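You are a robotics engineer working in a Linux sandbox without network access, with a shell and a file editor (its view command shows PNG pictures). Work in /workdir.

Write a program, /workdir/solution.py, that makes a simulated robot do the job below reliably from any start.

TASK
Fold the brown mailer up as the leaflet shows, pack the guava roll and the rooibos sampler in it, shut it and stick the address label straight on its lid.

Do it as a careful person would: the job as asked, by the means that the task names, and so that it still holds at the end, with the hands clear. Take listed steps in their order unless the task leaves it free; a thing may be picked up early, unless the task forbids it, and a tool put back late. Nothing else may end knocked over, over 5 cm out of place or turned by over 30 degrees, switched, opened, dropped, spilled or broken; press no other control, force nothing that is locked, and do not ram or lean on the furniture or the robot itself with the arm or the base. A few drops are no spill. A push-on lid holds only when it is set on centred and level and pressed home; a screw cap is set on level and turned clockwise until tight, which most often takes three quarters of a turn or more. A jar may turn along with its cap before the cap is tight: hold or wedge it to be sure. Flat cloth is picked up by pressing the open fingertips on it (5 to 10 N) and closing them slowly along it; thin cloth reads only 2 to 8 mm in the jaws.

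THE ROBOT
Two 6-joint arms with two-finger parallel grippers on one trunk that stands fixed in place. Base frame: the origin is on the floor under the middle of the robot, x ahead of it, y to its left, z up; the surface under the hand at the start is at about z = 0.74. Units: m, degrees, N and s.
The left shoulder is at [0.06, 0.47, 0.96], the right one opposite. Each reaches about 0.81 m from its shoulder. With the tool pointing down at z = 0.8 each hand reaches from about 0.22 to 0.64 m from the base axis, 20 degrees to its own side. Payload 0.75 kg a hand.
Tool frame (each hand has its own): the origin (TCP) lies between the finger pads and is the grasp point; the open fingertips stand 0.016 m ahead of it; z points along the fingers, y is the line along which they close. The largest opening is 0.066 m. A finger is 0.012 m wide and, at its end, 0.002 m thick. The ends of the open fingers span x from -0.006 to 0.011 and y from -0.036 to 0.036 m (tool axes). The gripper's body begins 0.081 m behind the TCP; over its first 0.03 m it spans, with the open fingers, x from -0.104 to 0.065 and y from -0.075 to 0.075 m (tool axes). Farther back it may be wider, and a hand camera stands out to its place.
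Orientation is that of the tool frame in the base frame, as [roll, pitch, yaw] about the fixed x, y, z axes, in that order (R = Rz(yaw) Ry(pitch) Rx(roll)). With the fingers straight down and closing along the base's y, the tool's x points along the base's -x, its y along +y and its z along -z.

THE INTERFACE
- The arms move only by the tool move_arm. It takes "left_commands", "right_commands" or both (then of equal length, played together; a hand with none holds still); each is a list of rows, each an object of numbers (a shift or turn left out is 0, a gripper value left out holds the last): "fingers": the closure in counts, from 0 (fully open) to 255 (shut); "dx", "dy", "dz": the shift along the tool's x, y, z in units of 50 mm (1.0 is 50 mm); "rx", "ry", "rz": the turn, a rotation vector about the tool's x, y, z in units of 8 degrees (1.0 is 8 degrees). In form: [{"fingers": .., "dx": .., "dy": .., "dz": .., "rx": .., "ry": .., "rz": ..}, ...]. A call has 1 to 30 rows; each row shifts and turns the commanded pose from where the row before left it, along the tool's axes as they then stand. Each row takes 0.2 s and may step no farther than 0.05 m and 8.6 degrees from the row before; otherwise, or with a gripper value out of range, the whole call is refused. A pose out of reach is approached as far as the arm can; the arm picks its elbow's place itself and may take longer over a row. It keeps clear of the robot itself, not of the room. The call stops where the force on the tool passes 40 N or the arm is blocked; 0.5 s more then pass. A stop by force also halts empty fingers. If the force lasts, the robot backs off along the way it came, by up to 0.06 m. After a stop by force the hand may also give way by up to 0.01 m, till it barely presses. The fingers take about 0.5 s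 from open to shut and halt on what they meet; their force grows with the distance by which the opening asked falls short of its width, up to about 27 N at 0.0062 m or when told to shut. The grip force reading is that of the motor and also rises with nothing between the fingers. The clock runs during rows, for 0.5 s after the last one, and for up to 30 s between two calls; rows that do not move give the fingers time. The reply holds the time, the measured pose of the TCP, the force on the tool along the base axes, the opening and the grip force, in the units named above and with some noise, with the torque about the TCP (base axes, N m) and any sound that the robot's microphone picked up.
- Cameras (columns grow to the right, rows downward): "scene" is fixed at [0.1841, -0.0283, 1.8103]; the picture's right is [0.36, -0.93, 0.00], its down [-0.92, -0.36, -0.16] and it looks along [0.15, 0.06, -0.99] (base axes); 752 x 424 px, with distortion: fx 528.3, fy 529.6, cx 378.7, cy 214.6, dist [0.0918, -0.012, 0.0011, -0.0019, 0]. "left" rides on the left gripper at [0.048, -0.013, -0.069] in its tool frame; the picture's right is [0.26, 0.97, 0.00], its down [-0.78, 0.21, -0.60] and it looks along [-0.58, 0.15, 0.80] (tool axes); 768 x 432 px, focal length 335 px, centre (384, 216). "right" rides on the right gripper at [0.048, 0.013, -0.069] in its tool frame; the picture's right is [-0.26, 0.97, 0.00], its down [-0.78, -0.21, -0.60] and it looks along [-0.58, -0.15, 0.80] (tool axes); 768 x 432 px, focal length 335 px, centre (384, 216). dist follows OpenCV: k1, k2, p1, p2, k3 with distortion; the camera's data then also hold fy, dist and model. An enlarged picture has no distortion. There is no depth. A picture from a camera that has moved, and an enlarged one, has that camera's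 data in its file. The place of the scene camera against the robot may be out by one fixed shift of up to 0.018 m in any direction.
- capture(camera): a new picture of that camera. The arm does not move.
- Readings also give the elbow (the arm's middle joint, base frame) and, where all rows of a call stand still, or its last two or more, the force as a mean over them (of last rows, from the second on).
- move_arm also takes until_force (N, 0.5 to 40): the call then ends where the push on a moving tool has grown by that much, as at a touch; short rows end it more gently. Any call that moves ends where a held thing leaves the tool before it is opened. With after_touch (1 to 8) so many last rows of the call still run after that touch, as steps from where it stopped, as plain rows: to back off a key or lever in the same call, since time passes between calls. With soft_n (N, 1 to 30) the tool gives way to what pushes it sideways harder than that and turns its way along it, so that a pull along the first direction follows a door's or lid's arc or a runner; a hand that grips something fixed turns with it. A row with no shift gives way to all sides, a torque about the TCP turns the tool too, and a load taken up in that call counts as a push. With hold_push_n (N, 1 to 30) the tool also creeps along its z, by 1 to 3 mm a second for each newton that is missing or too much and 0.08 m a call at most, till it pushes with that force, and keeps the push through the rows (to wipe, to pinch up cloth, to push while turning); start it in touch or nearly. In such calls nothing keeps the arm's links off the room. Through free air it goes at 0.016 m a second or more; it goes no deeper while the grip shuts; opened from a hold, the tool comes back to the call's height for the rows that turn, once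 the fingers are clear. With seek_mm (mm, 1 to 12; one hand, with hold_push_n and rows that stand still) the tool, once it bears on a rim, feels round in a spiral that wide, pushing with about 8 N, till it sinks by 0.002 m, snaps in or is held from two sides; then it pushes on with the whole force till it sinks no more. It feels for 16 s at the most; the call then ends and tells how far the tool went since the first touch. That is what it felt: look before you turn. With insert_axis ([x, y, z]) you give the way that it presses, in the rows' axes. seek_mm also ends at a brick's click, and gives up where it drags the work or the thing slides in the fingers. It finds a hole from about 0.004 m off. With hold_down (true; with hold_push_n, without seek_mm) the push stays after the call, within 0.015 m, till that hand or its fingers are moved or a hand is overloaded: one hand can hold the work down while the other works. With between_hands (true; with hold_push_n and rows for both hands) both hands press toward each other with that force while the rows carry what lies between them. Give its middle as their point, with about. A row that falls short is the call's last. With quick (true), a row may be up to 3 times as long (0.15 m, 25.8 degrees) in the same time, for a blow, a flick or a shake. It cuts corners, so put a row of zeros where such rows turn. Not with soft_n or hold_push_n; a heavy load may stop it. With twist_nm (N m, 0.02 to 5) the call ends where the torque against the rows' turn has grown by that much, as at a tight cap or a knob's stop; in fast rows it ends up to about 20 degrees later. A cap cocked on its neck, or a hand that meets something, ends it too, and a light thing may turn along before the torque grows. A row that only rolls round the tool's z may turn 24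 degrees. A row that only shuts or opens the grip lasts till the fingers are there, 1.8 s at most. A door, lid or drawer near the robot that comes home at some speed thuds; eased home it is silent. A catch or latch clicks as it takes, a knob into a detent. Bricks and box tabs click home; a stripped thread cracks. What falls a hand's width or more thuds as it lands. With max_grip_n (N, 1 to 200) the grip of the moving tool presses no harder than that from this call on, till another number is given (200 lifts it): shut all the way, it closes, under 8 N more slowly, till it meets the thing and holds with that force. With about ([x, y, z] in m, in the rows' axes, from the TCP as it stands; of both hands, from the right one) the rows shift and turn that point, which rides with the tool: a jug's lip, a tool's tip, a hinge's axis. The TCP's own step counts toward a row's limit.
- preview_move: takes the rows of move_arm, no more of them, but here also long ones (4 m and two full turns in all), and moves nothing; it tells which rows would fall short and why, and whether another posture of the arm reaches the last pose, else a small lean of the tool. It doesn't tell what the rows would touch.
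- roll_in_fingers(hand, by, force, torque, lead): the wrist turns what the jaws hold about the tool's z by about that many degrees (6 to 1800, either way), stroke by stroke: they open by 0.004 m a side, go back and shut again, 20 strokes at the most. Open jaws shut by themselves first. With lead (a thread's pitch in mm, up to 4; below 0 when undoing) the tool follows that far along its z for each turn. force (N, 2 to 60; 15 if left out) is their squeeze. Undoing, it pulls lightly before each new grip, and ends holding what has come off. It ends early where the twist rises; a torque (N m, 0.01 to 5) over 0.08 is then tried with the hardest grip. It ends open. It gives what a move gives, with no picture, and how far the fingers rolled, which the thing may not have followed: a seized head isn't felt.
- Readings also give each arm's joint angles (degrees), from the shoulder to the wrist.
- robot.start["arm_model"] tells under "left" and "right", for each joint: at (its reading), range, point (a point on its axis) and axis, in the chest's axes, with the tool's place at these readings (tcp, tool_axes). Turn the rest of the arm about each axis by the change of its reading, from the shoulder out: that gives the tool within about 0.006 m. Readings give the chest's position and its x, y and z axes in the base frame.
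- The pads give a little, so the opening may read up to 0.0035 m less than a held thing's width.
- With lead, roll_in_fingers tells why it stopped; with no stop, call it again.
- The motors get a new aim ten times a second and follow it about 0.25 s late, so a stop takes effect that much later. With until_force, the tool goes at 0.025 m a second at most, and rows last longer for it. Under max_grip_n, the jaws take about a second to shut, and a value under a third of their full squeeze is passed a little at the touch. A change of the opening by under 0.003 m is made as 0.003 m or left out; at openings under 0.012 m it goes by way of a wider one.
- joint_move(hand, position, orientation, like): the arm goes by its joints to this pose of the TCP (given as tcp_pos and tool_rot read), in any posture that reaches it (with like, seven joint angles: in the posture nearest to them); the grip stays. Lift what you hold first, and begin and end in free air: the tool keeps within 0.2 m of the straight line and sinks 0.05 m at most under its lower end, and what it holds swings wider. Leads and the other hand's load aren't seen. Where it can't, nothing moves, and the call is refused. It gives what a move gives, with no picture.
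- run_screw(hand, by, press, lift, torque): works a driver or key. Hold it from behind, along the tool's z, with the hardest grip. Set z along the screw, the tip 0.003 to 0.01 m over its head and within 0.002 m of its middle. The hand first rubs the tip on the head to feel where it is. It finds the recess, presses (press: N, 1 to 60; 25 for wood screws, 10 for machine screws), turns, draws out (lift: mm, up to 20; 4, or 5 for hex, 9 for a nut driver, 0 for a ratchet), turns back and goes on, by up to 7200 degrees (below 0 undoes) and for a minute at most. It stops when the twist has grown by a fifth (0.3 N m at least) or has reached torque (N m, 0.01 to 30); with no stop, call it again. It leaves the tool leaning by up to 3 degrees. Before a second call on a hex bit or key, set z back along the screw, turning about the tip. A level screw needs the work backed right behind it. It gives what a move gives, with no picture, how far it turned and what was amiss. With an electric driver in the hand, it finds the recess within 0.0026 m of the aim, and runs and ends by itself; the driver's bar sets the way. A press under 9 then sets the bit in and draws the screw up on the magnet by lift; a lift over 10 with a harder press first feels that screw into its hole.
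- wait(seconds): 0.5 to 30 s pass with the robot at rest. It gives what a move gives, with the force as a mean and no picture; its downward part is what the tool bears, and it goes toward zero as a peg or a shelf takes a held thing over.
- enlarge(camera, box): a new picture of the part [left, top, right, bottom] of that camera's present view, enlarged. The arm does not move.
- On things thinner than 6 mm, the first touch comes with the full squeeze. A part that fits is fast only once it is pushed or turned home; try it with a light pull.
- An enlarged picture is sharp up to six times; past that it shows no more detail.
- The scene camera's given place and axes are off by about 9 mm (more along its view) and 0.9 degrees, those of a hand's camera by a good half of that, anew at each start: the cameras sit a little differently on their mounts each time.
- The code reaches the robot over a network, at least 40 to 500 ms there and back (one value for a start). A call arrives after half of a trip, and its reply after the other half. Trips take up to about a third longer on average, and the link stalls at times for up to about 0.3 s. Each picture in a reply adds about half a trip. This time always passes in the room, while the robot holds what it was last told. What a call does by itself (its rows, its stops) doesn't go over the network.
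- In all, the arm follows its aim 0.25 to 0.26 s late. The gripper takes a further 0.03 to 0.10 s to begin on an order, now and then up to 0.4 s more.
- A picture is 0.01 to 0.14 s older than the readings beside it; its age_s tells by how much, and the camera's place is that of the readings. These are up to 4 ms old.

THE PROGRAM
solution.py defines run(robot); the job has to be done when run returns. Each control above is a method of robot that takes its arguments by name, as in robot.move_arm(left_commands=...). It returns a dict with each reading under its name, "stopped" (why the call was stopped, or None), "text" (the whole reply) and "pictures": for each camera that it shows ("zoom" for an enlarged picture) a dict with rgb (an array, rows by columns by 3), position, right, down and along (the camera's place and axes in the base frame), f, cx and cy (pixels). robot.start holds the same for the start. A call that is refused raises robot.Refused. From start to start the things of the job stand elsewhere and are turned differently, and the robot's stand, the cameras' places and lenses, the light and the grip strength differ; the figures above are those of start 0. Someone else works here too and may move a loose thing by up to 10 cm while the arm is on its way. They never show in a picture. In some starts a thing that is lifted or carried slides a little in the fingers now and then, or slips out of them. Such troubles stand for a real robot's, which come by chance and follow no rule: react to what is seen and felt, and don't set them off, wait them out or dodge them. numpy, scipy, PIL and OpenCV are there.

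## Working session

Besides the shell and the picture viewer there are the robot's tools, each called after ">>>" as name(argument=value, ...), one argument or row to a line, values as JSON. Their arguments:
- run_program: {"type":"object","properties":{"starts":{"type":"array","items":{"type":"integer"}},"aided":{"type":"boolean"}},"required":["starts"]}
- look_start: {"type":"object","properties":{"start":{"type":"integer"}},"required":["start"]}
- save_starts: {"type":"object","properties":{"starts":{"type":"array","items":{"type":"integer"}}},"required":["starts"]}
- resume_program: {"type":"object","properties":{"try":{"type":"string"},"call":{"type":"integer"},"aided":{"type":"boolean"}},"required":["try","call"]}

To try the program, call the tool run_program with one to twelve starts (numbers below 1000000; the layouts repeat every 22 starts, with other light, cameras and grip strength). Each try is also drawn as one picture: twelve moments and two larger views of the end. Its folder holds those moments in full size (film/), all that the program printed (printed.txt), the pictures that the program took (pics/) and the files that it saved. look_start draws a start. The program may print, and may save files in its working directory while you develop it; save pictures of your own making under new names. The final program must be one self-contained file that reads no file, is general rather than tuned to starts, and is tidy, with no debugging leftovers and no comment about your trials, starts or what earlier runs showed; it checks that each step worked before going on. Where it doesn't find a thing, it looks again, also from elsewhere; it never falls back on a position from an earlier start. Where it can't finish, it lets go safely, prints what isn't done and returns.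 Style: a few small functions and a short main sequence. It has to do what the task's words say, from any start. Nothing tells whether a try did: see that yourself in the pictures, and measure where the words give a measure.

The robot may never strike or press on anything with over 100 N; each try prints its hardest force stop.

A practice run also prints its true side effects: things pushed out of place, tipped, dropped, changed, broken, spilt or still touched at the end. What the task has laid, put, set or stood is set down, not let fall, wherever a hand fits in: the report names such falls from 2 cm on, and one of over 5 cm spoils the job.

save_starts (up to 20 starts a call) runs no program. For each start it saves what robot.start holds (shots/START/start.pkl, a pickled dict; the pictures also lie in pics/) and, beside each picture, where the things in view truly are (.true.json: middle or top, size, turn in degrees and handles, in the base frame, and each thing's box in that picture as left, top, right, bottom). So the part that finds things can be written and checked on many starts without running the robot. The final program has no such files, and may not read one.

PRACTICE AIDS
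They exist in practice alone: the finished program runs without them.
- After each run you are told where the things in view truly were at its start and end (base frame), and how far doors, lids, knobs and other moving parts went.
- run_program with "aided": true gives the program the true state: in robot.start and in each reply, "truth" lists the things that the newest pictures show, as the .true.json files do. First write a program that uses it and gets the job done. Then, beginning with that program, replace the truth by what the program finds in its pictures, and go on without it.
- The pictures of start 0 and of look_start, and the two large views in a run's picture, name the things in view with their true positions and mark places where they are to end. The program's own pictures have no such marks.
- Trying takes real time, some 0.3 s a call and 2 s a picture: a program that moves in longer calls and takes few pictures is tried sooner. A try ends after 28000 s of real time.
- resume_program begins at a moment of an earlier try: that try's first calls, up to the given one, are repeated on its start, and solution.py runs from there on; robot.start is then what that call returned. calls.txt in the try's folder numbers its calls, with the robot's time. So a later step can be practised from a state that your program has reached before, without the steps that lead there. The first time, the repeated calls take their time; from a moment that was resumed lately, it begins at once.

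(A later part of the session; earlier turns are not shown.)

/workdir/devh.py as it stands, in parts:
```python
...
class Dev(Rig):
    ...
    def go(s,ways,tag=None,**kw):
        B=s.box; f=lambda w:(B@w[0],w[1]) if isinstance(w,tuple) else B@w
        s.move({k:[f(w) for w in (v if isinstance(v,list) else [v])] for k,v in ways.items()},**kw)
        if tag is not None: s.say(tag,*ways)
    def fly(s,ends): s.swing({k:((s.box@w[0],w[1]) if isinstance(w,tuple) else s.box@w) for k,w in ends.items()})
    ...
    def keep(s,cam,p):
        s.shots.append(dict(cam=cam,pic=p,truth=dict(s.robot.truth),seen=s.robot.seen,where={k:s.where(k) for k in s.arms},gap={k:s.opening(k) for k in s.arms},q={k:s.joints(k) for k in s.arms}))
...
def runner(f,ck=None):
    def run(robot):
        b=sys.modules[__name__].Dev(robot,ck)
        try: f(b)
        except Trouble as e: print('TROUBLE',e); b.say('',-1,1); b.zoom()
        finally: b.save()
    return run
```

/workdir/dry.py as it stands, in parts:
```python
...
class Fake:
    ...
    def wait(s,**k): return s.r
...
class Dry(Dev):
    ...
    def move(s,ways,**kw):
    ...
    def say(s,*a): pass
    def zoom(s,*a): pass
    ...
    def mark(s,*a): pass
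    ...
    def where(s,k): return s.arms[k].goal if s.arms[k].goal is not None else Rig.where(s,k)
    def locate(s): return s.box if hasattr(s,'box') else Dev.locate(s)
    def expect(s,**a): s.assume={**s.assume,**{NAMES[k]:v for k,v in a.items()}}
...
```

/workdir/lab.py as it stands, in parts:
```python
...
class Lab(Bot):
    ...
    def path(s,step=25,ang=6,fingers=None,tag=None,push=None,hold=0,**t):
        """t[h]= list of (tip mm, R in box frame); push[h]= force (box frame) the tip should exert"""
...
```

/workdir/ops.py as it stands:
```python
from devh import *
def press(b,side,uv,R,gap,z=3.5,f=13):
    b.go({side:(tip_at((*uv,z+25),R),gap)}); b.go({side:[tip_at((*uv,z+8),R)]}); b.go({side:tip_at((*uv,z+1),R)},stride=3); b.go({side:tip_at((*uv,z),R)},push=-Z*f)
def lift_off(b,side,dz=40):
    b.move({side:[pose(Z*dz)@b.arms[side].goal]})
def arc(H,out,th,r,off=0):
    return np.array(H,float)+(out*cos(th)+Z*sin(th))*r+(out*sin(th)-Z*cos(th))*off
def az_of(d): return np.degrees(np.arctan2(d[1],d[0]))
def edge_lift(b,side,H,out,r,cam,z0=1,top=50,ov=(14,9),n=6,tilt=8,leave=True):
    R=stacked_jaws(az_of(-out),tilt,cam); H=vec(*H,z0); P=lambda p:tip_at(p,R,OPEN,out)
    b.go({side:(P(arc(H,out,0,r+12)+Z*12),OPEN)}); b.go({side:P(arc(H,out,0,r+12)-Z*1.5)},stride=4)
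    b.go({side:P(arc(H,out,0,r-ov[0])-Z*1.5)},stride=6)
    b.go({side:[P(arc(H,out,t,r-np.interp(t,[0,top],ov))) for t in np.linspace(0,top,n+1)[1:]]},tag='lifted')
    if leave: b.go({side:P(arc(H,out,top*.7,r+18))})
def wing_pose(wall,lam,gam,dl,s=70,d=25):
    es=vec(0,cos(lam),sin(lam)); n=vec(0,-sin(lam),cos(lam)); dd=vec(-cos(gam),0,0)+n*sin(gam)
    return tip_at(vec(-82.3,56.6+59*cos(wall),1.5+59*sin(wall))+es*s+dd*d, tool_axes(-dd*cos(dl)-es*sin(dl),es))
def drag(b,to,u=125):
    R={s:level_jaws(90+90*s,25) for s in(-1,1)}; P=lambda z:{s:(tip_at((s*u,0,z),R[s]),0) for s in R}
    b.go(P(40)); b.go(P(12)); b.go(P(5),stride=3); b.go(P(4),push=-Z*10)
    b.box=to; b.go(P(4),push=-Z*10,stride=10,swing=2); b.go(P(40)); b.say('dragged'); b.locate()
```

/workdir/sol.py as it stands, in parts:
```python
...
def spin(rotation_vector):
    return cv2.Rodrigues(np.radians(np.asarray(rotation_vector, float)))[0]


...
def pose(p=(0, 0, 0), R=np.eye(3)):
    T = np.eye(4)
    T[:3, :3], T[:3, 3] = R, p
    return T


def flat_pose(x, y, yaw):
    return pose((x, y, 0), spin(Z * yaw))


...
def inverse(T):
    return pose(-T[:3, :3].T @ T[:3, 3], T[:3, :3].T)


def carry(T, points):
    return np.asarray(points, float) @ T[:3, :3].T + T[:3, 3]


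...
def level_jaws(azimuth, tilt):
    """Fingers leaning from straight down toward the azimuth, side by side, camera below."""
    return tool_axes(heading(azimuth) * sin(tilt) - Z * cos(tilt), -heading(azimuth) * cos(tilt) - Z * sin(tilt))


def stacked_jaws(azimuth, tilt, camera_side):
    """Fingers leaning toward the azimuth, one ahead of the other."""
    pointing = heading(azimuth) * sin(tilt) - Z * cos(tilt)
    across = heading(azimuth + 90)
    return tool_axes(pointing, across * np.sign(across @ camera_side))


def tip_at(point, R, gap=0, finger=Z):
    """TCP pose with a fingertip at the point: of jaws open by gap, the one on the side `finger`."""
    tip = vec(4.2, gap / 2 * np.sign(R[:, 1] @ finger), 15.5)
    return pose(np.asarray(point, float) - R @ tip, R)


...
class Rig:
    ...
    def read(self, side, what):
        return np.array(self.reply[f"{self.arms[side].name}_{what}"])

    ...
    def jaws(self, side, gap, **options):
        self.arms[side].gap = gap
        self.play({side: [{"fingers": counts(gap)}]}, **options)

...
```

```bash
cd /workdir
python - <<'E'
s=open('ops.py').read()
a=s.index("def drag(")
s=s[:a]+'''def press(b,side,uv,R,gap,z=3.5,f=13):
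    back=-R[:,2]; p=vec(*uv,z)
    b.go({side:[(tip_at(p+back*35+Z*12,R),gap),tip_at(p+Z*8,R)]}); b.go({side:tip_at(p+Z,R)},stride=3); b.go({side:tip_at(p,R)},push=-Z*f)
TIP=vec(4.2,0,15.5)
def drag(b,to,u=125,f=6):
    R={s:level_jaws(90+90*s,25) for s in(-1,1)}; P=lambda z:{s:(tip_at((s*u,0,z),R[s]),0) for s in R}
    b.go(P(40)); b.go(P(12)); b.go(P(6),stride=3); b.go(P(5),push=-Z*f)
    on={s:inverse(b.box)@b.where(s) for s in R}; want={s:carry(to@on[s],TIP) for s in R}
    b.box=to; b.go(P(5),push=-Z*f,stride=10,swing=2)
    for i in range(3):
        e={s:(want[s]-carry(b.where(s),TIP))*[1,1,0] for s in R}; print(e)
        if max(map(np.linalg.norm,e.values()))<3: break
        b.move({s:[pose(e[s])@b.arms[s].goal] for s in R},push=-Z*f,stride=4)
    b.say('dragged'); b.move({s:[pose(Z*3)@b.where(s),pose(Z*35)@b.where(s)] for s in R}); b.say('dragged'); b.locate()
'''
open('ops.py','w').write(s)
E
cat > solution.py <<'E'
import sys; sys.path.insert(0,'/workdir')
from ops import *
CK='backwall'
def main(b):
    b.expect(wallb=82); b.locate()
    lift_off(b,1,60); b.go({-1:pose(-X*40)@inverse(b.box)@b.arms[-1].goal})
    b.fly({s:(tip_at((s*140,-10,90),level_jaws(90+90*s,25)),0) for s in(-1,1)})
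    drag(b,flat_pose(405,10,-90),135)
    b.zoom((0,-20,30),450); b.locate()
    RH=level_jaws(10,42); H=vec(-55,-56.6,0)
    def P(r,z,rho=22,tilt=8):
        R=spin(Y*rho)@stacked_jaws(90,tilt,-X); return pose(Z*10.2*sin(rho))@tip_at(H-Y*r+Z*z,R,OPEN,-Y),OPEN
    b.go({1:tip_at((100,-90,90),level_jaws(180,25))}); b.fly({-1:(tip_at((-150,5,40),RH),0),1:P(71,70)})
    press(b,-1,(-75,25),RH,0,6,14); b.say('held',-1); b.locate(); b.mark('front0')
    def tip(rho): t=carry(inverse(b.box)@b.where(1),(4.2,33*np.sign((b.box[:3,1]*-1)@b.where(1)[:3,1]),15.5)); return f'({-56.6-t[1]-59:.1f},{t[2]-10.2*sin(rho):.1f})'
    for rho,tilt in((22,8),(22,0),(8,8)):
      for dz,ov,slow in((-1.5,14,0),(-1.5,14,1),(-1.5,8,1),(-3,10,1),(-.5,8,1),(-1.5,8,2)):
        Q=lambda r,z:P(r,z,rho,tilt); o=[]
        b.go({1:Q(71,12)}); b.go({1:Q(71,dz)},stride=4); o.append(tip(rho)); b.go({1:Q(59-ov,dz)},stride=6); o.append(tip(rho))
        if slow==2:
            for z in(0,1.5,3,5,8): b.go({1:Q(59-ov,z)},stride=.8); o.append(tip(rho)+str(b.robot.truth['brown mailer front wall']['now']))
        elif slow: b.go({1:Q(59-ov,5)},stride=.8)
        b.go({1:Q(58-ov,15)},stride=7); o.append(tip(rho))
        print(rho,tilt,dz,ov,slow,*o,'->',b.robot.truth['brown mailer front wall']['now'])
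        b.go({1:Q(71,12)}); b.locate()
run=runner(main,CK)
E
python dry.py | sort | uniq -c | sort -k2,2 -k3,3 -k4n | awk '!s[$2 $3]++'
```

```text
      1 22 0 -3 10 1 (12.0,-3.0) (-10.0,-3.0) (-11.0,15.0) -> 0.0
      1 22 8 -3 10 1 (12.0,-3.0) (-10.0,-3.0) (-11.0,15.0) -> 0.0
      1 8 8 -3 10 1 (12.0,-3.0) (-10.0,-3.0) (-11.0,15.0) -> 0.0
      1 [14] L.rail/wingL 0 
      1 [19] L.rail/R.cam 4 
      1 [21] L.rail/R.cam 6 
      1 [22] L.rail/R.cam 5 
      1 [23] L.rail/R.cam 8 
      6 [25] L.rail/R.cam 26 
      2 [8] R.cam/feeder 14 
      1 {-1: array([-0.,  0., -0.]), 1: array([-0.,  0., -0.])}
```

>>> resume_program(
  try="033_start21",
  call=37,
  aided=true,
)

```text
start 21: the program ran to its end; ended at 250 s after 134 calls; force stops 0; side effects: parcel is still touched; picture: runs/036_start21/film.png
truly, at the start (base frame, m): brown mailer middle [0.325, -0.013, 0.741], turned -91.0 degrees; guava roll middle [0.374, 0.287, 0.748], turned 177.0 degrees; brown mailer inside top [0.329, -0.013, 0.743], turned -91.0 degrees; rooibos sampler middle [0.407, 0.42, 0.749], turned 110.0 degrees; address label middle [0.282, -0.319, 0.815], turned -119.0 degrees; brown mailer right outer wall middle [0.322, -0.136, 0.741], turned to -0.0 degrees (shut 90.0, open 0.0); brown mailer back wall middle [0.411, -0.015, 0.741], turned to -0.0 degrees (shut 90.0, open 0.0); brown mailer right back ear middle [0.407, -0.13, 0.741], turned to 0.0 degrees (shut 90.0, open 0.0); brown mailer right wall top middle [0.322, -0.169, 0.741], turned to 0.0 degrees (shut 90.0, open 0.0); brown mailer front wall middle [0.239, -0.011, 0.741], turned to 0.0 degrees (shut 90.0, open 0.0); brown mailer right front ear middle [0.238, -0.126, 0.741], turned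 to -0.0 degrees (shut 90.0, open 0.0); brown mailer right inner wall middle [0.321, -0.201, 0.741], turned to 0.0 degrees (shut 90.0, open 0.0); brown mailer right lid wing middle [0.494, -0.12, 0.741], turned to 0.0 degrees (shut 90.0, open 0.0); brown mailer lid middle [0.496, -0.017, 0.741], turned to -0.0 degrees (shut 90.0, open 0.0); brown mailer left outer wall middle [0.328, 0.11, 0.741], turned to -0.0 degrees (shut 90.0, open 0.0); brown mailer left back ear middle [0.412, 0.1, 0.741], turned to 0.0 degrees (shut 90.0, open 0.0)
truly, at the end (base frame, m): brown mailer middle [0.392, 0.008, 0.741], turned -94.0 degrees; guava roll middle [0.374, 0.287, 0.748], turned 177.0 degrees; brown mailer inside top [0.396, 0.008, 0.743], turned -94.0 degrees; rooibos sampler middle [0.407, 0.42, 0.749], turned 110.0 degrees; address label middle [0.282, -0.319, 0.815], turned -119.0 degrees; brown mailer left back ear middle [0.463, 0.118, 0.769], turned to -0.9 degrees (shut 90.0, open 0.0); brown mailer left outer wall middle [0.401, 0.131, 0.742], turned to 0.0 degrees (shut 90.0, open 0.0); brown mailer front wall middle [0.307, 0.014, 0.742], turned to 0.6 degrees (shut 90.0, open 0.0); brown mailer left front ear middle [0.316, 0.128, 0.742], turned to 0.0 degrees (shut 90.0, open 0.0); brown mailer left wall top middle [0.403, 0.164, 0.742], turned to 0.3 degrees (shut 90.0, open 0.0); brown mailer back wall middle [0.455, 0.004, 0.77], turned to 77.4 degrees (shut 90.0, open 0.0); brown mailer left lid wing middle [0.48, 0.106, 0.854], turned to 4.2 degrees (shut 90.0, open 0.0); brown mailer left inner wall middle [0.405, 0.196, 0.742], turned to 0.1 degrees (shut 90.0, open 0.0); brown mailer lid middle [0.474, 0.003, 0.853], turned to -0.6 degrees (shut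 90.0, open 0.0); brown mailer right front ear middle [0.3, -0.101, 0.742], turned to 1.1 degrees (shut 90.0, open 0.0); brown mailer right back ear middle [0.447, -0.111, 0.769], turned to -0.9 degrees (shut 90.0, open 0.0)
truly, parts that move: brown mailer right outer wall turns from 90 (shut) to 0 (open) degrees: -0 at the start, -0.1 to -0 on the way, -0 at the end; brown mailer back wall turns from 90 (shut) to 0 (open) degrees: -0 at the start, -0 to 77.5 on the way, 77.4 at the end; brown mailer right back ear turns from 90 (shut) to 0 (open) degrees: 0 at the start, -1 to 0 on the way, -0.9 at the end; brown mailer right wall top turns from 90 (shut) to 0 (open) degrees: 0 at the start, 0 to 0.1 on the way, 0.1 at the end; brown mailer front wall turns from 90 (shut) to 0 (open) degrees: 0 at the start, 0 to 5.2 on the way, 0.6 at the end; brown mailer right front ear turns from 90 (shut) to 0 (open) degrees: -0 at the start, -0 to 1.4 on the way, 1.1 at the end; brown mailer right inner wall turns from 90 (shut) to 0 (open) degrees: 0 at the start, 0 to 0.1 on the way, 0.1 at the end; brown mailer right lid wing turns from 90 (shut) to 0 (open) degrees: 0 at the start, 0 to 0.1 on the way, 0.1 at the end
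{-1: array([12.9,  5.5,  0. ]), 1: array([7.2, 0.7, 0. ])}
{-1: array([0.7, 2.3, 0. ]), 1: array([ 0.1, -1.4,  0. ])}
[85] dragged [  4 -14   2] y-93 bW=77 lid@=77
[87] dragged [  4 -14   1] y-93 LLidG=4 bW=77 lid@=77
[100] held L e[2 2 1] F[ 0  0 19] g0 [0 0 1] y-93 LLidG=4 bW=78 lid@=77
CKPT front0 036_start21 call 54
22 8 -1.5 14 0 (12.5,-0.7) (-1.5,0.3) (-15.9,17.9) -> 0.2
22 8 -1.5 14 1 (12.2,-0.8) (-1.0,-0.3) (-15.6,18.2) -> -0.0
22 8 -1.5 8 1 (10.6,0.0) (-0.2,0.1) (-10.3,19.9) -> 0.3
22 8 -3 10 1 (14.4,-0.7) (-0.1,-0.6) (-11.4,19.6) -> 0.1
22 8 -0.5 8 1 (11.6,1.5) (-1.3,0.2) (-9.0,19.3) -> 0.4
22 8 -1.5 8 2 (12.6,0.3) (-1.0,-0.1) (-1.0,0.1)0.3 (-1.0,0.8)1.0 (-1.3,1.5)1.5 (-8.1,9.6)0.9 (-9.2,13.3)0.9 (-9.4,21.0) -> 0.9
22 0 -1.5 14 0 (9.5,2.9) (-1.1,2.1) (-16.5,17.6) -> 0.7
22 0 -1.5 14 1 (12.4,0.8) (-1.0,1.8) (-16.3,17.1) -> 0.3
22 0 -1.5 8 1 (13.8,0.9) (-0.9,1.5) (-9.6,17.7) -> -0.0
22 0 -3 10 1 (11.7,0.9) (-0.7,1.5) (-12.9,17.7) -> -0.0
22 0 -0.5 8 1 (12.6,1.2) (0.2,1.6) (-10.6,17.3) -> -0.0
22 0 -1.5 8 2 (12.9,1.2) (-7.5,2.0) (-9.3,3.7)-0.0 (-10.4,5.6)-0.0 (-10.9,7.1)-0.0 (-11.2,9.6)-0.0 (-11.1,12.7)-0.0 (-11.2,17.3) -> -0.0
8 8 -1.5 14 0 (11.0,1.1) (-0.1,0.2) (-12.6,16.2) -> -0.0
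8 8 -1.5 14 1 (11.2,0.1) (-0.4,0.3) (-12.5,19.1) -> -0.0
8 8 -1.5 8 1 (10.2,3.5) (-0.9,0.7) (-9.7,17.8) -> 0.4
8 8 -3 10 1 (10.9,0.1) (-0.8,0.1) (-10.8,19.3) -> 0.0
8 8 -0.5 8 1 (10.2,1.2) (-0.6,1.7) (-10.5,19.6) -> -0.0
8 8 -1.5 8 2 (11.9,0.2) (-0.5,0.7) (-0.5,0.9)0.2 (-0.8,2.4)1.7 (-0.8,2.6)1.9 (-0.9,4.5)3.5 (-9.2,11.8)0.6 (-9.6,17.0) -> 0.6
```

```bash
cd /workdir; cat > solution.py <<'E'
import sys; sys.path.insert(0,'/workdir')
from ops import *
CK='front0'
def main(b):
    b.expect(wallb=78); b.locate(); H=vec(-28,-56.6,0)
    def P(r,z,rho=22,tilt=8):
        R=spin(Y*rho)@stacked_jaws(90,tilt,-X); return pose(Z*10.2*sin(max(rho,0)))@tip_at(H-Y*r+Z*z,R,OPEN,-Y),OPEN
    def tip(rho): t=carry(inverse(b.box)@b.where(1),(4.2,33*np.sign((b.box[:3,1]*-1)@b.where(1)[:3,1]),15.5)); return f'({t[0]-H[0]:.0f},{-56.6-t[1]-59:.1f},{t[2]-10.2*sin(rho):.1f})'
    now=lambda:b.robot.truth['brown mailer front wall']['now']
    for k,(rho,tilt,ov) in enumerate(((0,8,14),(0,8,5),(0,4,10),(0,18,10),(0,8,22),(20,8,22))):
        Q=lambda r,z:P(r,z,rho,tilt); o=[]
        b.go({1:Q(71,12)}); b.go({1:Q(71,-2)},stride=4); o.append(tip(rho)); b.go({1:Q(59-ov,-2)},stride=6); o.append(tip(rho))
        if k==0: b.robot.truth0=None; r=b.robot.enlarge(camera='right',box=[420,110,600,212]); b.keep('right',r['pictures']['zoom']);  r=b.robot.enlarge(camera='right',box=[200,150,380,252]); b.keep('right',r['pictures']['zoom']); b.zoom((0,-20,30),450)
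        for z in(0,2,4,6,8,10,13):
            b.go({1:Q(59-ov,z)},stride=2); o.append(tip(rho)+str(now()))
            if float(o[-1].split(',')[1])<-4: break
        print(rho,tilt,ov,*o)
        b.go({1:Q(71,14)}); b.locate()
run=runner(main,CK)
E
python dry.py | grep '^\[' | sort -k1,1 -k2,2 -k3n | awk '!s[$1 $2]++'
```

```text
[12] L.rail/R.cam 16 
[12] R.rail/plate 18, L.rail/R.cam 29 Traceback (most recent call last):
  File "/workdir/dry.py", line 57, in <module>
    solution.run(Fake(getattr(solution,'CK',None)))
    ~~~~~~~~~~~~^^^^^^^^^^^^^^^^^^^^^^^^^^^^^^^^^^^
  File "/workdir/devh.py", line 77, in run
    try: f(b)
         ~^^^
  File "/workdir/solution.py", line 13, in main
    if k==0: b.robot.truth0=None; r=b.robot.enlarge(camera='right',box=[420,110,600,212]); b.keep('right',r['pictures']['zoom']);  r=b.robot.enlarge(camera='right',box=[200,150,380,252]); b.keep('right',r['pictures']['zoom']); b.zoom((0,-20,30),450)
                                    ^^^^^^^^^^^^^^^
  File "/workdir/devh.py", line 16, in __getattr__
    f=getattr(s._r,k)
AttributeError: 'Fake' object has no attribute 'enlarge'
```

>>> resume_program(
  try="036_start21",
  call=54,
  aided=true,
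)

```text
start 21: the program ran to its end; ended at 132 s after 35 calls; force stops 0; side effects: parcel is still touched; picture: runs/037_start21/film.png
truly, at the start (base frame, m): brown mailer middle [0.325, -0.013, 0.741], turned -91.0 degrees; guava roll middle [0.374, 0.287, 0.748], turned 177.0 degrees; brown mailer inside top [0.329, -0.013, 0.743], turned -91.0 degrees; rooibos sampler middle [0.407, 0.42, 0.749], turned 110.0 degrees; address label middle [0.282, -0.319, 0.815], turned -119.0 degrees; brown mailer right outer wall middle [0.322, -0.136, 0.741], turned to -0.0 degrees (shut 90.0, open 0.0); brown mailer back wall middle [0.411, -0.015, 0.741], turned to -0.0 degrees (shut 90.0, open 0.0); brown mailer right back ear middle [0.407, -0.13, 0.741], turned to 0.0 degrees (shut 90.0, open 0.0); brown mailer right wall top middle [0.322, -0.169, 0.741], turned to 0.0 degrees (shut 90.0, open 0.0); brown mailer front wall middle [0.239, -0.011, 0.741], turned to 0.0 degrees (shut 90.0, open 0.0); brown mailer right front ear middle [0.238, -0.126, 0.741], turned to -0.0 degrees (shut 90.0, open 0.0); brown mailer right inner wall middle [0.321, -0.201, 0.741], turned to 0.0 degrees (shut 90.0, open 0.0); brown mailer right lid wing middle [0.494, -0.12, 0.741], turned to 0.0 degrees (shut 90.0, open 0.0); brown mailer lid middle [0.496, -0.017, 0.741], turned to -0.0 degrees (shut 90.0, open 0.0); brown mailer left outer wall middle [0.328, 0.11, 0.741], turned to -0.0 degrees (shut 90.0, open 0.0); brown mailer left back ear middle [0.412, 0.1, 0.741], turned to 0.0 degrees (shut 90.0, open 0.0)
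truly, at the end (base frame, m): brown mailer middle [0.393, 0.006, 0.741], turned -93.0 degrees; guava roll middle [0.374, 0.287, 0.748], turned 177.0 degrees; brown mailer inside top [0.397, 0.006, 0.743], turned -93.0 degrees; rooibos sampler middle [0.407, 0.42, 0.749], turned 110.0 degrees; address label middle [0.282, -0.319, 0.815], turned -119.0 degrees; brown mailer front wall middle [0.307, 0.01, 0.742], turned to 0.2 degrees (shut 90.0, open 0.0); brown mailer left back ear middle [0.461, 0.118, 0.769], turned to -0.9 degrees (shut 90.0, open 0.0); brown mailer left outer wall middle [0.399, 0.129, 0.741], turned to 0.0 degrees (shut 90.0, open 0.0); brown mailer left wall top middle [0.4, 0.162, 0.742], turned to 0.3 degrees (shut 90.0, open 0.0); brown mailer back wall middle [0.456, 0.003, 0.77], turned to 77.4 degrees (shut 90.0, open 0.0); brown mailer left front ear middle [0.314, 0.125, 0.742], turned to 0.0 degrees (shut 90.0, open 0.0); brown mailer left lid wing middle [0.478, 0.106, 0.854], turned to 4.2 degrees (shut 90.0, open 0.0); brown mailer left inner wall middle [0.402, 0.194, 0.742], turned to 0.1 degrees (shut 90.0, open 0.0); brown mailer lid middle [0.475, 0.002, 0.853], turned to -0.7 degrees (shut 90.0, open 0.0); brown mailer right front ear middle [0.303, -0.105, 0.742], turned to 1.2 degrees (shut 90.0, open 0.0); brown mailer right outer wall middle [0.387, -0.117, 0.742], turned to -0.0 degrees (shut 90.0, open 0.0)
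truly, parts that move: brown mailer right outer wall turns from 90 (shut) to 0 (open) degrees: -0 at the start, -0.1 to -0 on the way, -0 at the end; brown mailer back wall turns from 90 (shut) to 0 (open) degrees: -0 at the start, -0 to 77.5 on the way, 77.4 at the end; brown mailer right back ear turns from 90 (shut) to 0 (open) degrees: 0 at the start, -1 to 0 on the way, -1 at the end; brown mailer right wall top turns from 90 (shut) to 0 (open) degrees: 0 at the start, 0 to 0.1 on the way, 0.1 at the end; brown mailer front wall turns from 90 (shut) to 0 (open) degrees: 0 at the start, 0 to 7 on the way, 0.2 at the end; brown mailer right front ear turns from 90 (shut) to 0 (open) degrees: -0 at the start, -0 to 1.4 on the way, 1.2 at the end; brown mailer right inner wall turns from 90 (shut) to 0 (open) degrees: 0 at the start, 0 to 0.1 on the way, 0.1 at the end; brown mailer right lid wing turns from 90 (shut) to 0 (open) degrees: 0 at the start, 0 to 0.1 on the way, 0.1 at the end
0 8 14 (-5,9.4,4.2) (-3,-1.3,0.6) (-3,-1.3,2.0)1.5 (-4,-1.4,2.1)1.7 (-3,-1.6,2.4)1.8 (-3,-1.9,3.7)2.8 (-3,-2.2,5.7)5.0 (-3,-2.4,7.5)6.8 (-3,-10.5,14.3)0.0
0 8 5 (-1,11.4,0.5) (-3,-0.1,0.4) (-3,-0.2,0.6)0.1 (-3,-0.2,4.1)3.4 (-3,-0.2,4.2)3.6 (-3,0.1,6.0)4.4 (-5,-5.7,13.9)0.8
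0 4 10 (-6,8.3,3.8) (-4,-0.0,0.1) (-4,-0.1,0.2)0.0 (-4,-0.2,0.3)0.2 (-4,-0.4,2.3)2.1 (-4,-0.2,4.4)4.1 (-4,-0.4,6.0)5.7 (-4,-0.5,7.6)7.0 (-4,-11.3,17.2)0.2
TROUBLE a pose is past a joint's stop of the right arm
[131]  L e[2 4 1] F[ 4  2 17] g0 R e[-3  1  3] F[-19   7  -4] g66 [0 0 1] y-93 LLidG=4 bW=77 lid@=77
```

View /workdir/v/last.png

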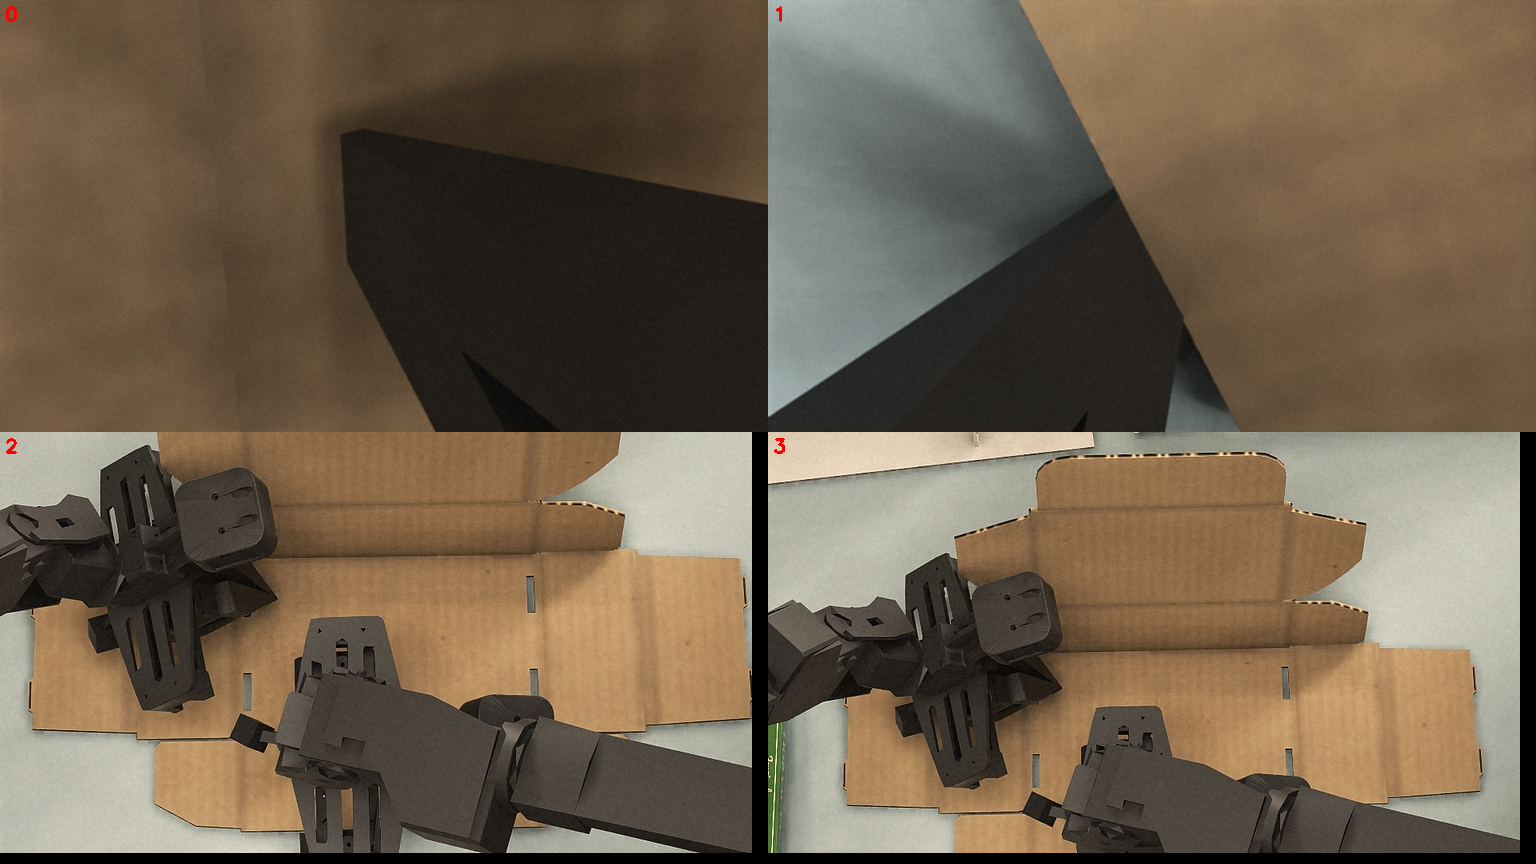

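```bash
cd /workdir
cat > solution.py <<'E'
import sys; sys.path.insert(0,'/workdir')
from ops import *
CK='front0'
def main(b):
    b.expect(wallb=78); b.locate()
    RH=level_jaws(10,42); H=vec(-48,-56.6,0)
    def P(t,r,tilt=8,gap=OPEN,k=0,dz=0,off=0,rho=16): return tip_at(arc(H+X*50*k,-Y,t,r,off)+Z*(dz+10.2*sin(rho)),spin(Z*(tilt-8)*1.3)@spin(Y*rho)@stacked_jaws(90,tilt,-X),gap,-Y),gap
    lift_off(b,-1,10); press(b,-1,(-75,14),RH,0,6,20); b.say('held',-1); b.locate()
    b.go({1:P(0,71,dz=12)}); b.go({1:P(0,71,dz=-2)},stride=4,tag='down'); b.go({1:P(0,35,dz=-2)},stride=6); b.say('in',-1,1)
    for t,r in((10,35),(20,35),(30,36),(45,38),(60,42)): b.go({1:P(t,r)},stride=4); b.say(str(t),-1,1)
    for a in((75,45,8,66,.2),(90,45,10,66,.6),(110,45,15,50,1),(130,45,20,36,1),(150,45,25,36,1),(160,45,25,36,1)): b.go({1:P(*a,off=1.5)},tag=str(a[0]),stride=10)
    b.zoom((0,-20,30),450); b.wait(3); b.say('wait')
    b.go({1:[P(130,47,20,36,1),P(100,50,15,50,1),P(75,50,8,66,1),P(75,50,8,66,1,dz=40)]},tag='back')
    b.zoom((0,-20,30),450); b.mark('front')
run=runner(main,CK)
E
cat > d.sh <<'E'
cd /workdir; python dry.py 2>&1 | python -c "
import sys,re
best={};other=[]
for l in sys.stdin:
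    m=re.match(r'\[(\d+)\] (.*)',l)
    if not m: other.append(l.rstrip()[:220]); continue
    for k,v in re.findall(r'(\S+/\S+) (-?\d+)',l): best.setdefault(int(m[1]),{}); best[int(m[1])][k]=min(int(v),best[int(m[1])].get(k,99))
    for v in re.findall(r' d(\d+)',l): best.setdefault(int(m[1]),{}); best[int(m[1])]['reach']=max(int(v),best[int(m[1])].get('reach',0))
for n in best: print(n,' '.join(f'{k}:{v}' for k,v in best[n].items()))
print('\n'.join(other[-6:]))"
E
sh d.sh
```

```text
8 L.rail/wingL:0
9 R.rail/plate:17 L.rail/R.cam:22
10 L.rail/R.cam:23 L.d405/R.cam:22
11 L.d405/R.cam:18
```

>>> resume_program(
  try="036_start21",
  call=54,
  aided=true,
)

```text
start 21: the program ran to its end; ended at 127 s after 22 calls; force stops 0; side effects: parcel is still touched; picture: runs/038_start21/film.png
truly, at the start (base frame, m): brown mailer middle [0.325, -0.013, 0.741], turned -91.0 degrees; guava roll middle [0.374, 0.287, 0.748], turned 177.0 degrees; brown mailer inside top [0.329, -0.013, 0.743], turned -91.0 degrees; rooibos sampler middle [0.407, 0.42, 0.749], turned 110.0 degrees; address label middle [0.282, -0.319, 0.815], turned -119.0 degrees; brown mailer right outer wall middle [0.322, -0.136, 0.741], turned to -0.0 degrees (shut 90.0, open 0.0); brown mailer back wall middle [0.411, -0.015, 0.741], turned to -0.0 degrees (shut 90.0, open 0.0); brown mailer right back ear middle [0.407, -0.13, 0.741], turned to 0.0 degrees (shut 90.0, open 0.0); brown mailer right wall top middle [0.322, -0.169, 0.741], turned to 0.0 degrees (shut 90.0, open 0.0); brown mailer front wall middle [0.239, -0.011, 0.741], turned to 0.0 degrees (shut 90.0, open 0.0); brown mailer right front ear middle [0.238, -0.126, 0.741], turned to -0.0 degrees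 (shut 90.0, open 0.0); brown mailer right inner wall middle [0.321, -0.201, 0.741], turned to 0.0 degrees (shut 90.0, open 0.0); brown mailer right lid wing middle [0.494, -0.12, 0.741], turned to 0.0 degrees (shut 90.0, open 0.0); brown mailer lid middle [0.496, -0.017, 0.741], turned to -0.0 degrees (shut 90.0, open 0.0); brown mailer left outer wall middle [0.328, 0.11, 0.741], turned to -0.0 degrees (shut 90.0, open 0.0); brown mailer left back ear middle [0.412, 0.1, 0.741], turned to 0.0 degrees (shut 90.0, open 0.0)
truly, at the end (base frame, m): brown mailer middle [0.395, 0.008, 0.741], turned -92.0 degrees; guava roll middle [0.374, 0.287, 0.748], turned 177.0 degrees; brown mailer inside top [0.399, 0.008, 0.743], turned -92.0 degrees; rooibos sampler middle [0.407, 0.42, 0.749], turned 110.0 degrees; address label middle [0.282, -0.319, 0.815], turned -119.0 degrees; brown mailer left outer wall middle [0.4, 0.131, 0.742], turned to 0.0 degrees (shut 90.0, open 0.0); brown mailer left back ear middle [0.463, 0.121, 0.769], turned to -1.0 degrees (shut 90.0, open 0.0); brown mailer left wall top middle [0.401, 0.164, 0.742], turned to 0.3 degrees (shut 90.0, open 0.0); brown mailer back wall middle [0.458, 0.006, 0.77], turned to 77.1 degrees (shut 90.0, open 0.0); brown mailer left front ear middle [0.315, 0.126, 0.742], turned to 0.0 degrees (shut 90.0, open 0.0); brown mailer left inner wall middle [0.402, 0.196, 0.742], turned to 0.1 degrees (shut 90.0, open 0.0); brown mailer front wall middle [0.31, 0.011, 0.742], turned to 0.0 degrees (shut 90.0, open 0.0); brown mailer left lid wing middle [0.48, 0.109, 0.854], turned to 4.2 degrees (shut 90.0, open 0.0); brown mailer lid middle [0.478, 0.005, 0.852], turned to -0.6 degrees (shut 90.0, open 0.0);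 brown mailer right front ear middle [0.307, -0.104, 0.742], turned to 1.2 degrees (shut 90.0, open 0.0); brown mailer right lid wing middle [0.474, -0.098, 0.853], turned to 0.1 degrees (shut 90.0, open 0.0)
truly, parts that move: brown mailer right outer wall turns from 90 (shut) to 0 (open) degrees: -0 at the start, -0 to -0 on the way, 0 at the end; brown mailer back wall turns from 90 (shut) to 0 (open) degrees: -0 at the start, -0 to 77.5 on the way, 77.1 at the end; brown mailer right back ear turns from 90 (shut) to 0 (open) degrees: 0 at the start, -1 to 0 on the way, -1 at the end; brown mailer right wall top turns from 90 (shut) to 0 (open) degrees: 0 at the start, 0 to 0 on the way, 0 at the end; brown mailer front wall turns from 90 (shut) to 0 (open) degrees: 0 at the start, 0 to 11.4 on the way, 0 at the end; brown mailer right front ear turns from 90 (shut) to 0 (open) degrees: -0 at the start, -0 to 1.2 on the way, 1.2 at the end; brown mailer right inner wall turns from 90 (shut) to 0 (open) degrees: 0 at the start, 0 to 0 on the way, 0 at the end; brown mailer right lid wing turns from 90 (shut) to 0 (open) degrees: 0 at the start, 0 to 0.1 on the way, 0.1 at the end
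[104] held L e[1 1 0] F[-2 -3 26] g0 [-1 -1  1] y-93 LLidG=4 bW=77 lid@=77
[107] down R e[-3  2  4] F[ 9 -3  4] g66 [0 0 1] y-93 LLidG=4 bW=77 lid@=77
[109] in L e[0 3 0] F[ 1 -1 24] g0 R e[ -8 -21   1] F[ 18 -18   6] g66 [-1  2  1] y-93 LLidG=4 bW=77 lid@=77
[110] 10 L e[0 3 0] F[ 2  0 24] g0 R e[ -8 -21  -4] F[-7 -7 -8] g66 [-1  2  1] y-93 LLidG=4 bW=77 fW=3 lid@=77
[111] 20 L e[0 3 0] F[ 2  1 24] g0 R e[ -8 -22  -5] F[  0 -10  -8] g66 [-1  3  1] y-93 LLidG=4 bW=77 fW=7 lid@=77
[112] 30 L e[0 3 1] F[ 2  0 23] g0 R e[ -7 -22  -7] F[ -3 -11 -10] g66 [-1  3  1] y-93 LLidG=4 bW=77 fW=11 lid@=77
[113] 45 L e[-1  4  1] F[ 1 -1 23] g0 R e[-2  1  4] F[ 1  0 -7] g66 [-1  5  1] y-92 LLidG=4 bW=77 lid@=77
[114] 60 L e[-1  4  1] F[ 0  0 23] g0 R e[-4  0  3] F[ 1 -1 -6] g66 [-1  5  1] y-92 LLidG=4 bW=77 lid@=77
[116] 75 R e[-2 -1  1] F[-17   8  -4] g66 [-1  5  1] y-92 LLidG=4 bW=77 lid@=77
[117] 90 R e[-1  0  3] F[-15   9  -4] g66 [-1  5  1] y-92 LLidG=4 bW=77 lid@=77
[118] 110 R e[-2 -1  3] F[-14   7  -6] g50 [-1  5  1] y-92 LLidG=4 bW=77 lid@=77
[119] 130 R e[-1  0  4] F[-6  3  1] g36 [-1  5  1] y-92 LLidG=4 bW=77 lid@=77
[120] 150 R e[-1  1  3] F[-2  2  3] g36 [-1  5  1] y-92 LLidG=4 bW=77 lid@=77
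[121] 160 R e[-2  1  3] F[ 9 -7  4] g36 [-1  5  1] y-92 LLidG=4 bW=77 lid@=77
[125] wait [-1  5  1] y-92 LLidG=4 bW=77 lid@=77
[127] back R e[-3  0  1] F[ 0 -1 -7] g66 [-1  5  1] y-92 LLidG=4 bW=77 lid@=77
CKPT front 038_start21 call 76
```

```bash
cd /workdir
cat > solution.py <<'E'
import sys; sys.path.insert(0,'/workdir')
from ops import *
CK='pinched'
def swung(a): p=vec(0,-56.6,1.5); R=spin(X*a); return pose(p-R@p,R)
def main(b):
    b.locate(); RV=level_jaws(-90,0)
    lift_off(b,1,40); b.fly({1:(tip_at((-10,-72,50),RV),0)}); press(b,1,(-10,-72),RV,0,3,18); b.say('held',1)
    for a,g,dl in((8,30,3),(18,15,7),(30,5,10),(45,0,10),(50,0,10)): b.go({-1:swung(a)@wing_pose(0,0,g,dl)},tag=f'swing {a}',stride=15)
    b.zoom((-50,20,40),560); b.wait(3); b.say('wait')
    b.go({-1:[swung(a)@wing_pose(0,0,g,dl) for a,g,dl in((35,3,10),(22,10,8))]},tag='back')
    lift_off(b,1,40); b.go({-1:swung(0)@wing_pose(8,8,28,5)},tag='flat')
    b.fly({1:(tip_at((205,0,70),level_jaws(0,0)),OPEN)}); b.zoom((-50,20,40),560); b.locate(); press(b,1,(205,0),level_jaws(0,0),OPEN,3,16); b.mark('preset')
    for w,l,g,dl in((30,25,15,10),(60,56,0,14),(90,86,-4,14),(120,116,-8,14),(140,134,-8,14),(152,144,-8,14)):
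        b.go({-1:wing_pose(w,l,g,dl)},tag=f'{w} {l} {g}',stride=15)
    b.expect(wallb=142,lid=5)
    R=level_jaws(180,20); P=lambda t,r=48,dz=0:tip_at(arc(vec(30,56.6,1.5+dz),Y,t,r,3.5),R)
    lift_off(b,1,110); b.fly({1:(P(135,dz=60),0)}); b.go({1:P(135)},tag='over')
    for t in(145,153,160): b.go({1:P(t)},stride=3,tag=f'press {t}')
    b.zoom((-50,20,40),520); b.wait(8); b.say('wait',-1,1)
    b.go({1:[P(135),P(135,dz=70),tip_at((220,20,130),R)]},tag='off')
    b.go({-1:[wing_pose(w,l,-4,14) for w,l in((140,134),(120,116),(105,102),(88,86))]},tag='back')
    b.jaws(-1,25); b.go({-1:wing_pose(88,86,0,14,d=85)},tag='out',rest=3)
    b.zoom((-50,60,40),450); b.say('end'); b.mark('backwall')
run=runner(main,CK)
E
sh d.sh
```

```text
7 R.d405/plate:22
11 L.rail/table:5
14 L.rail/table:8 L.rail/plate:27 L.d405/guava:14
17 R.f+/wallb:5 R.f+/lid:10 R.f-/wallb:7
18 R.f+/wallb:-9 R.f+/lid:-9 R.f-/wallb:-9 R.f-/lid:2 R.rail/lid:10
```

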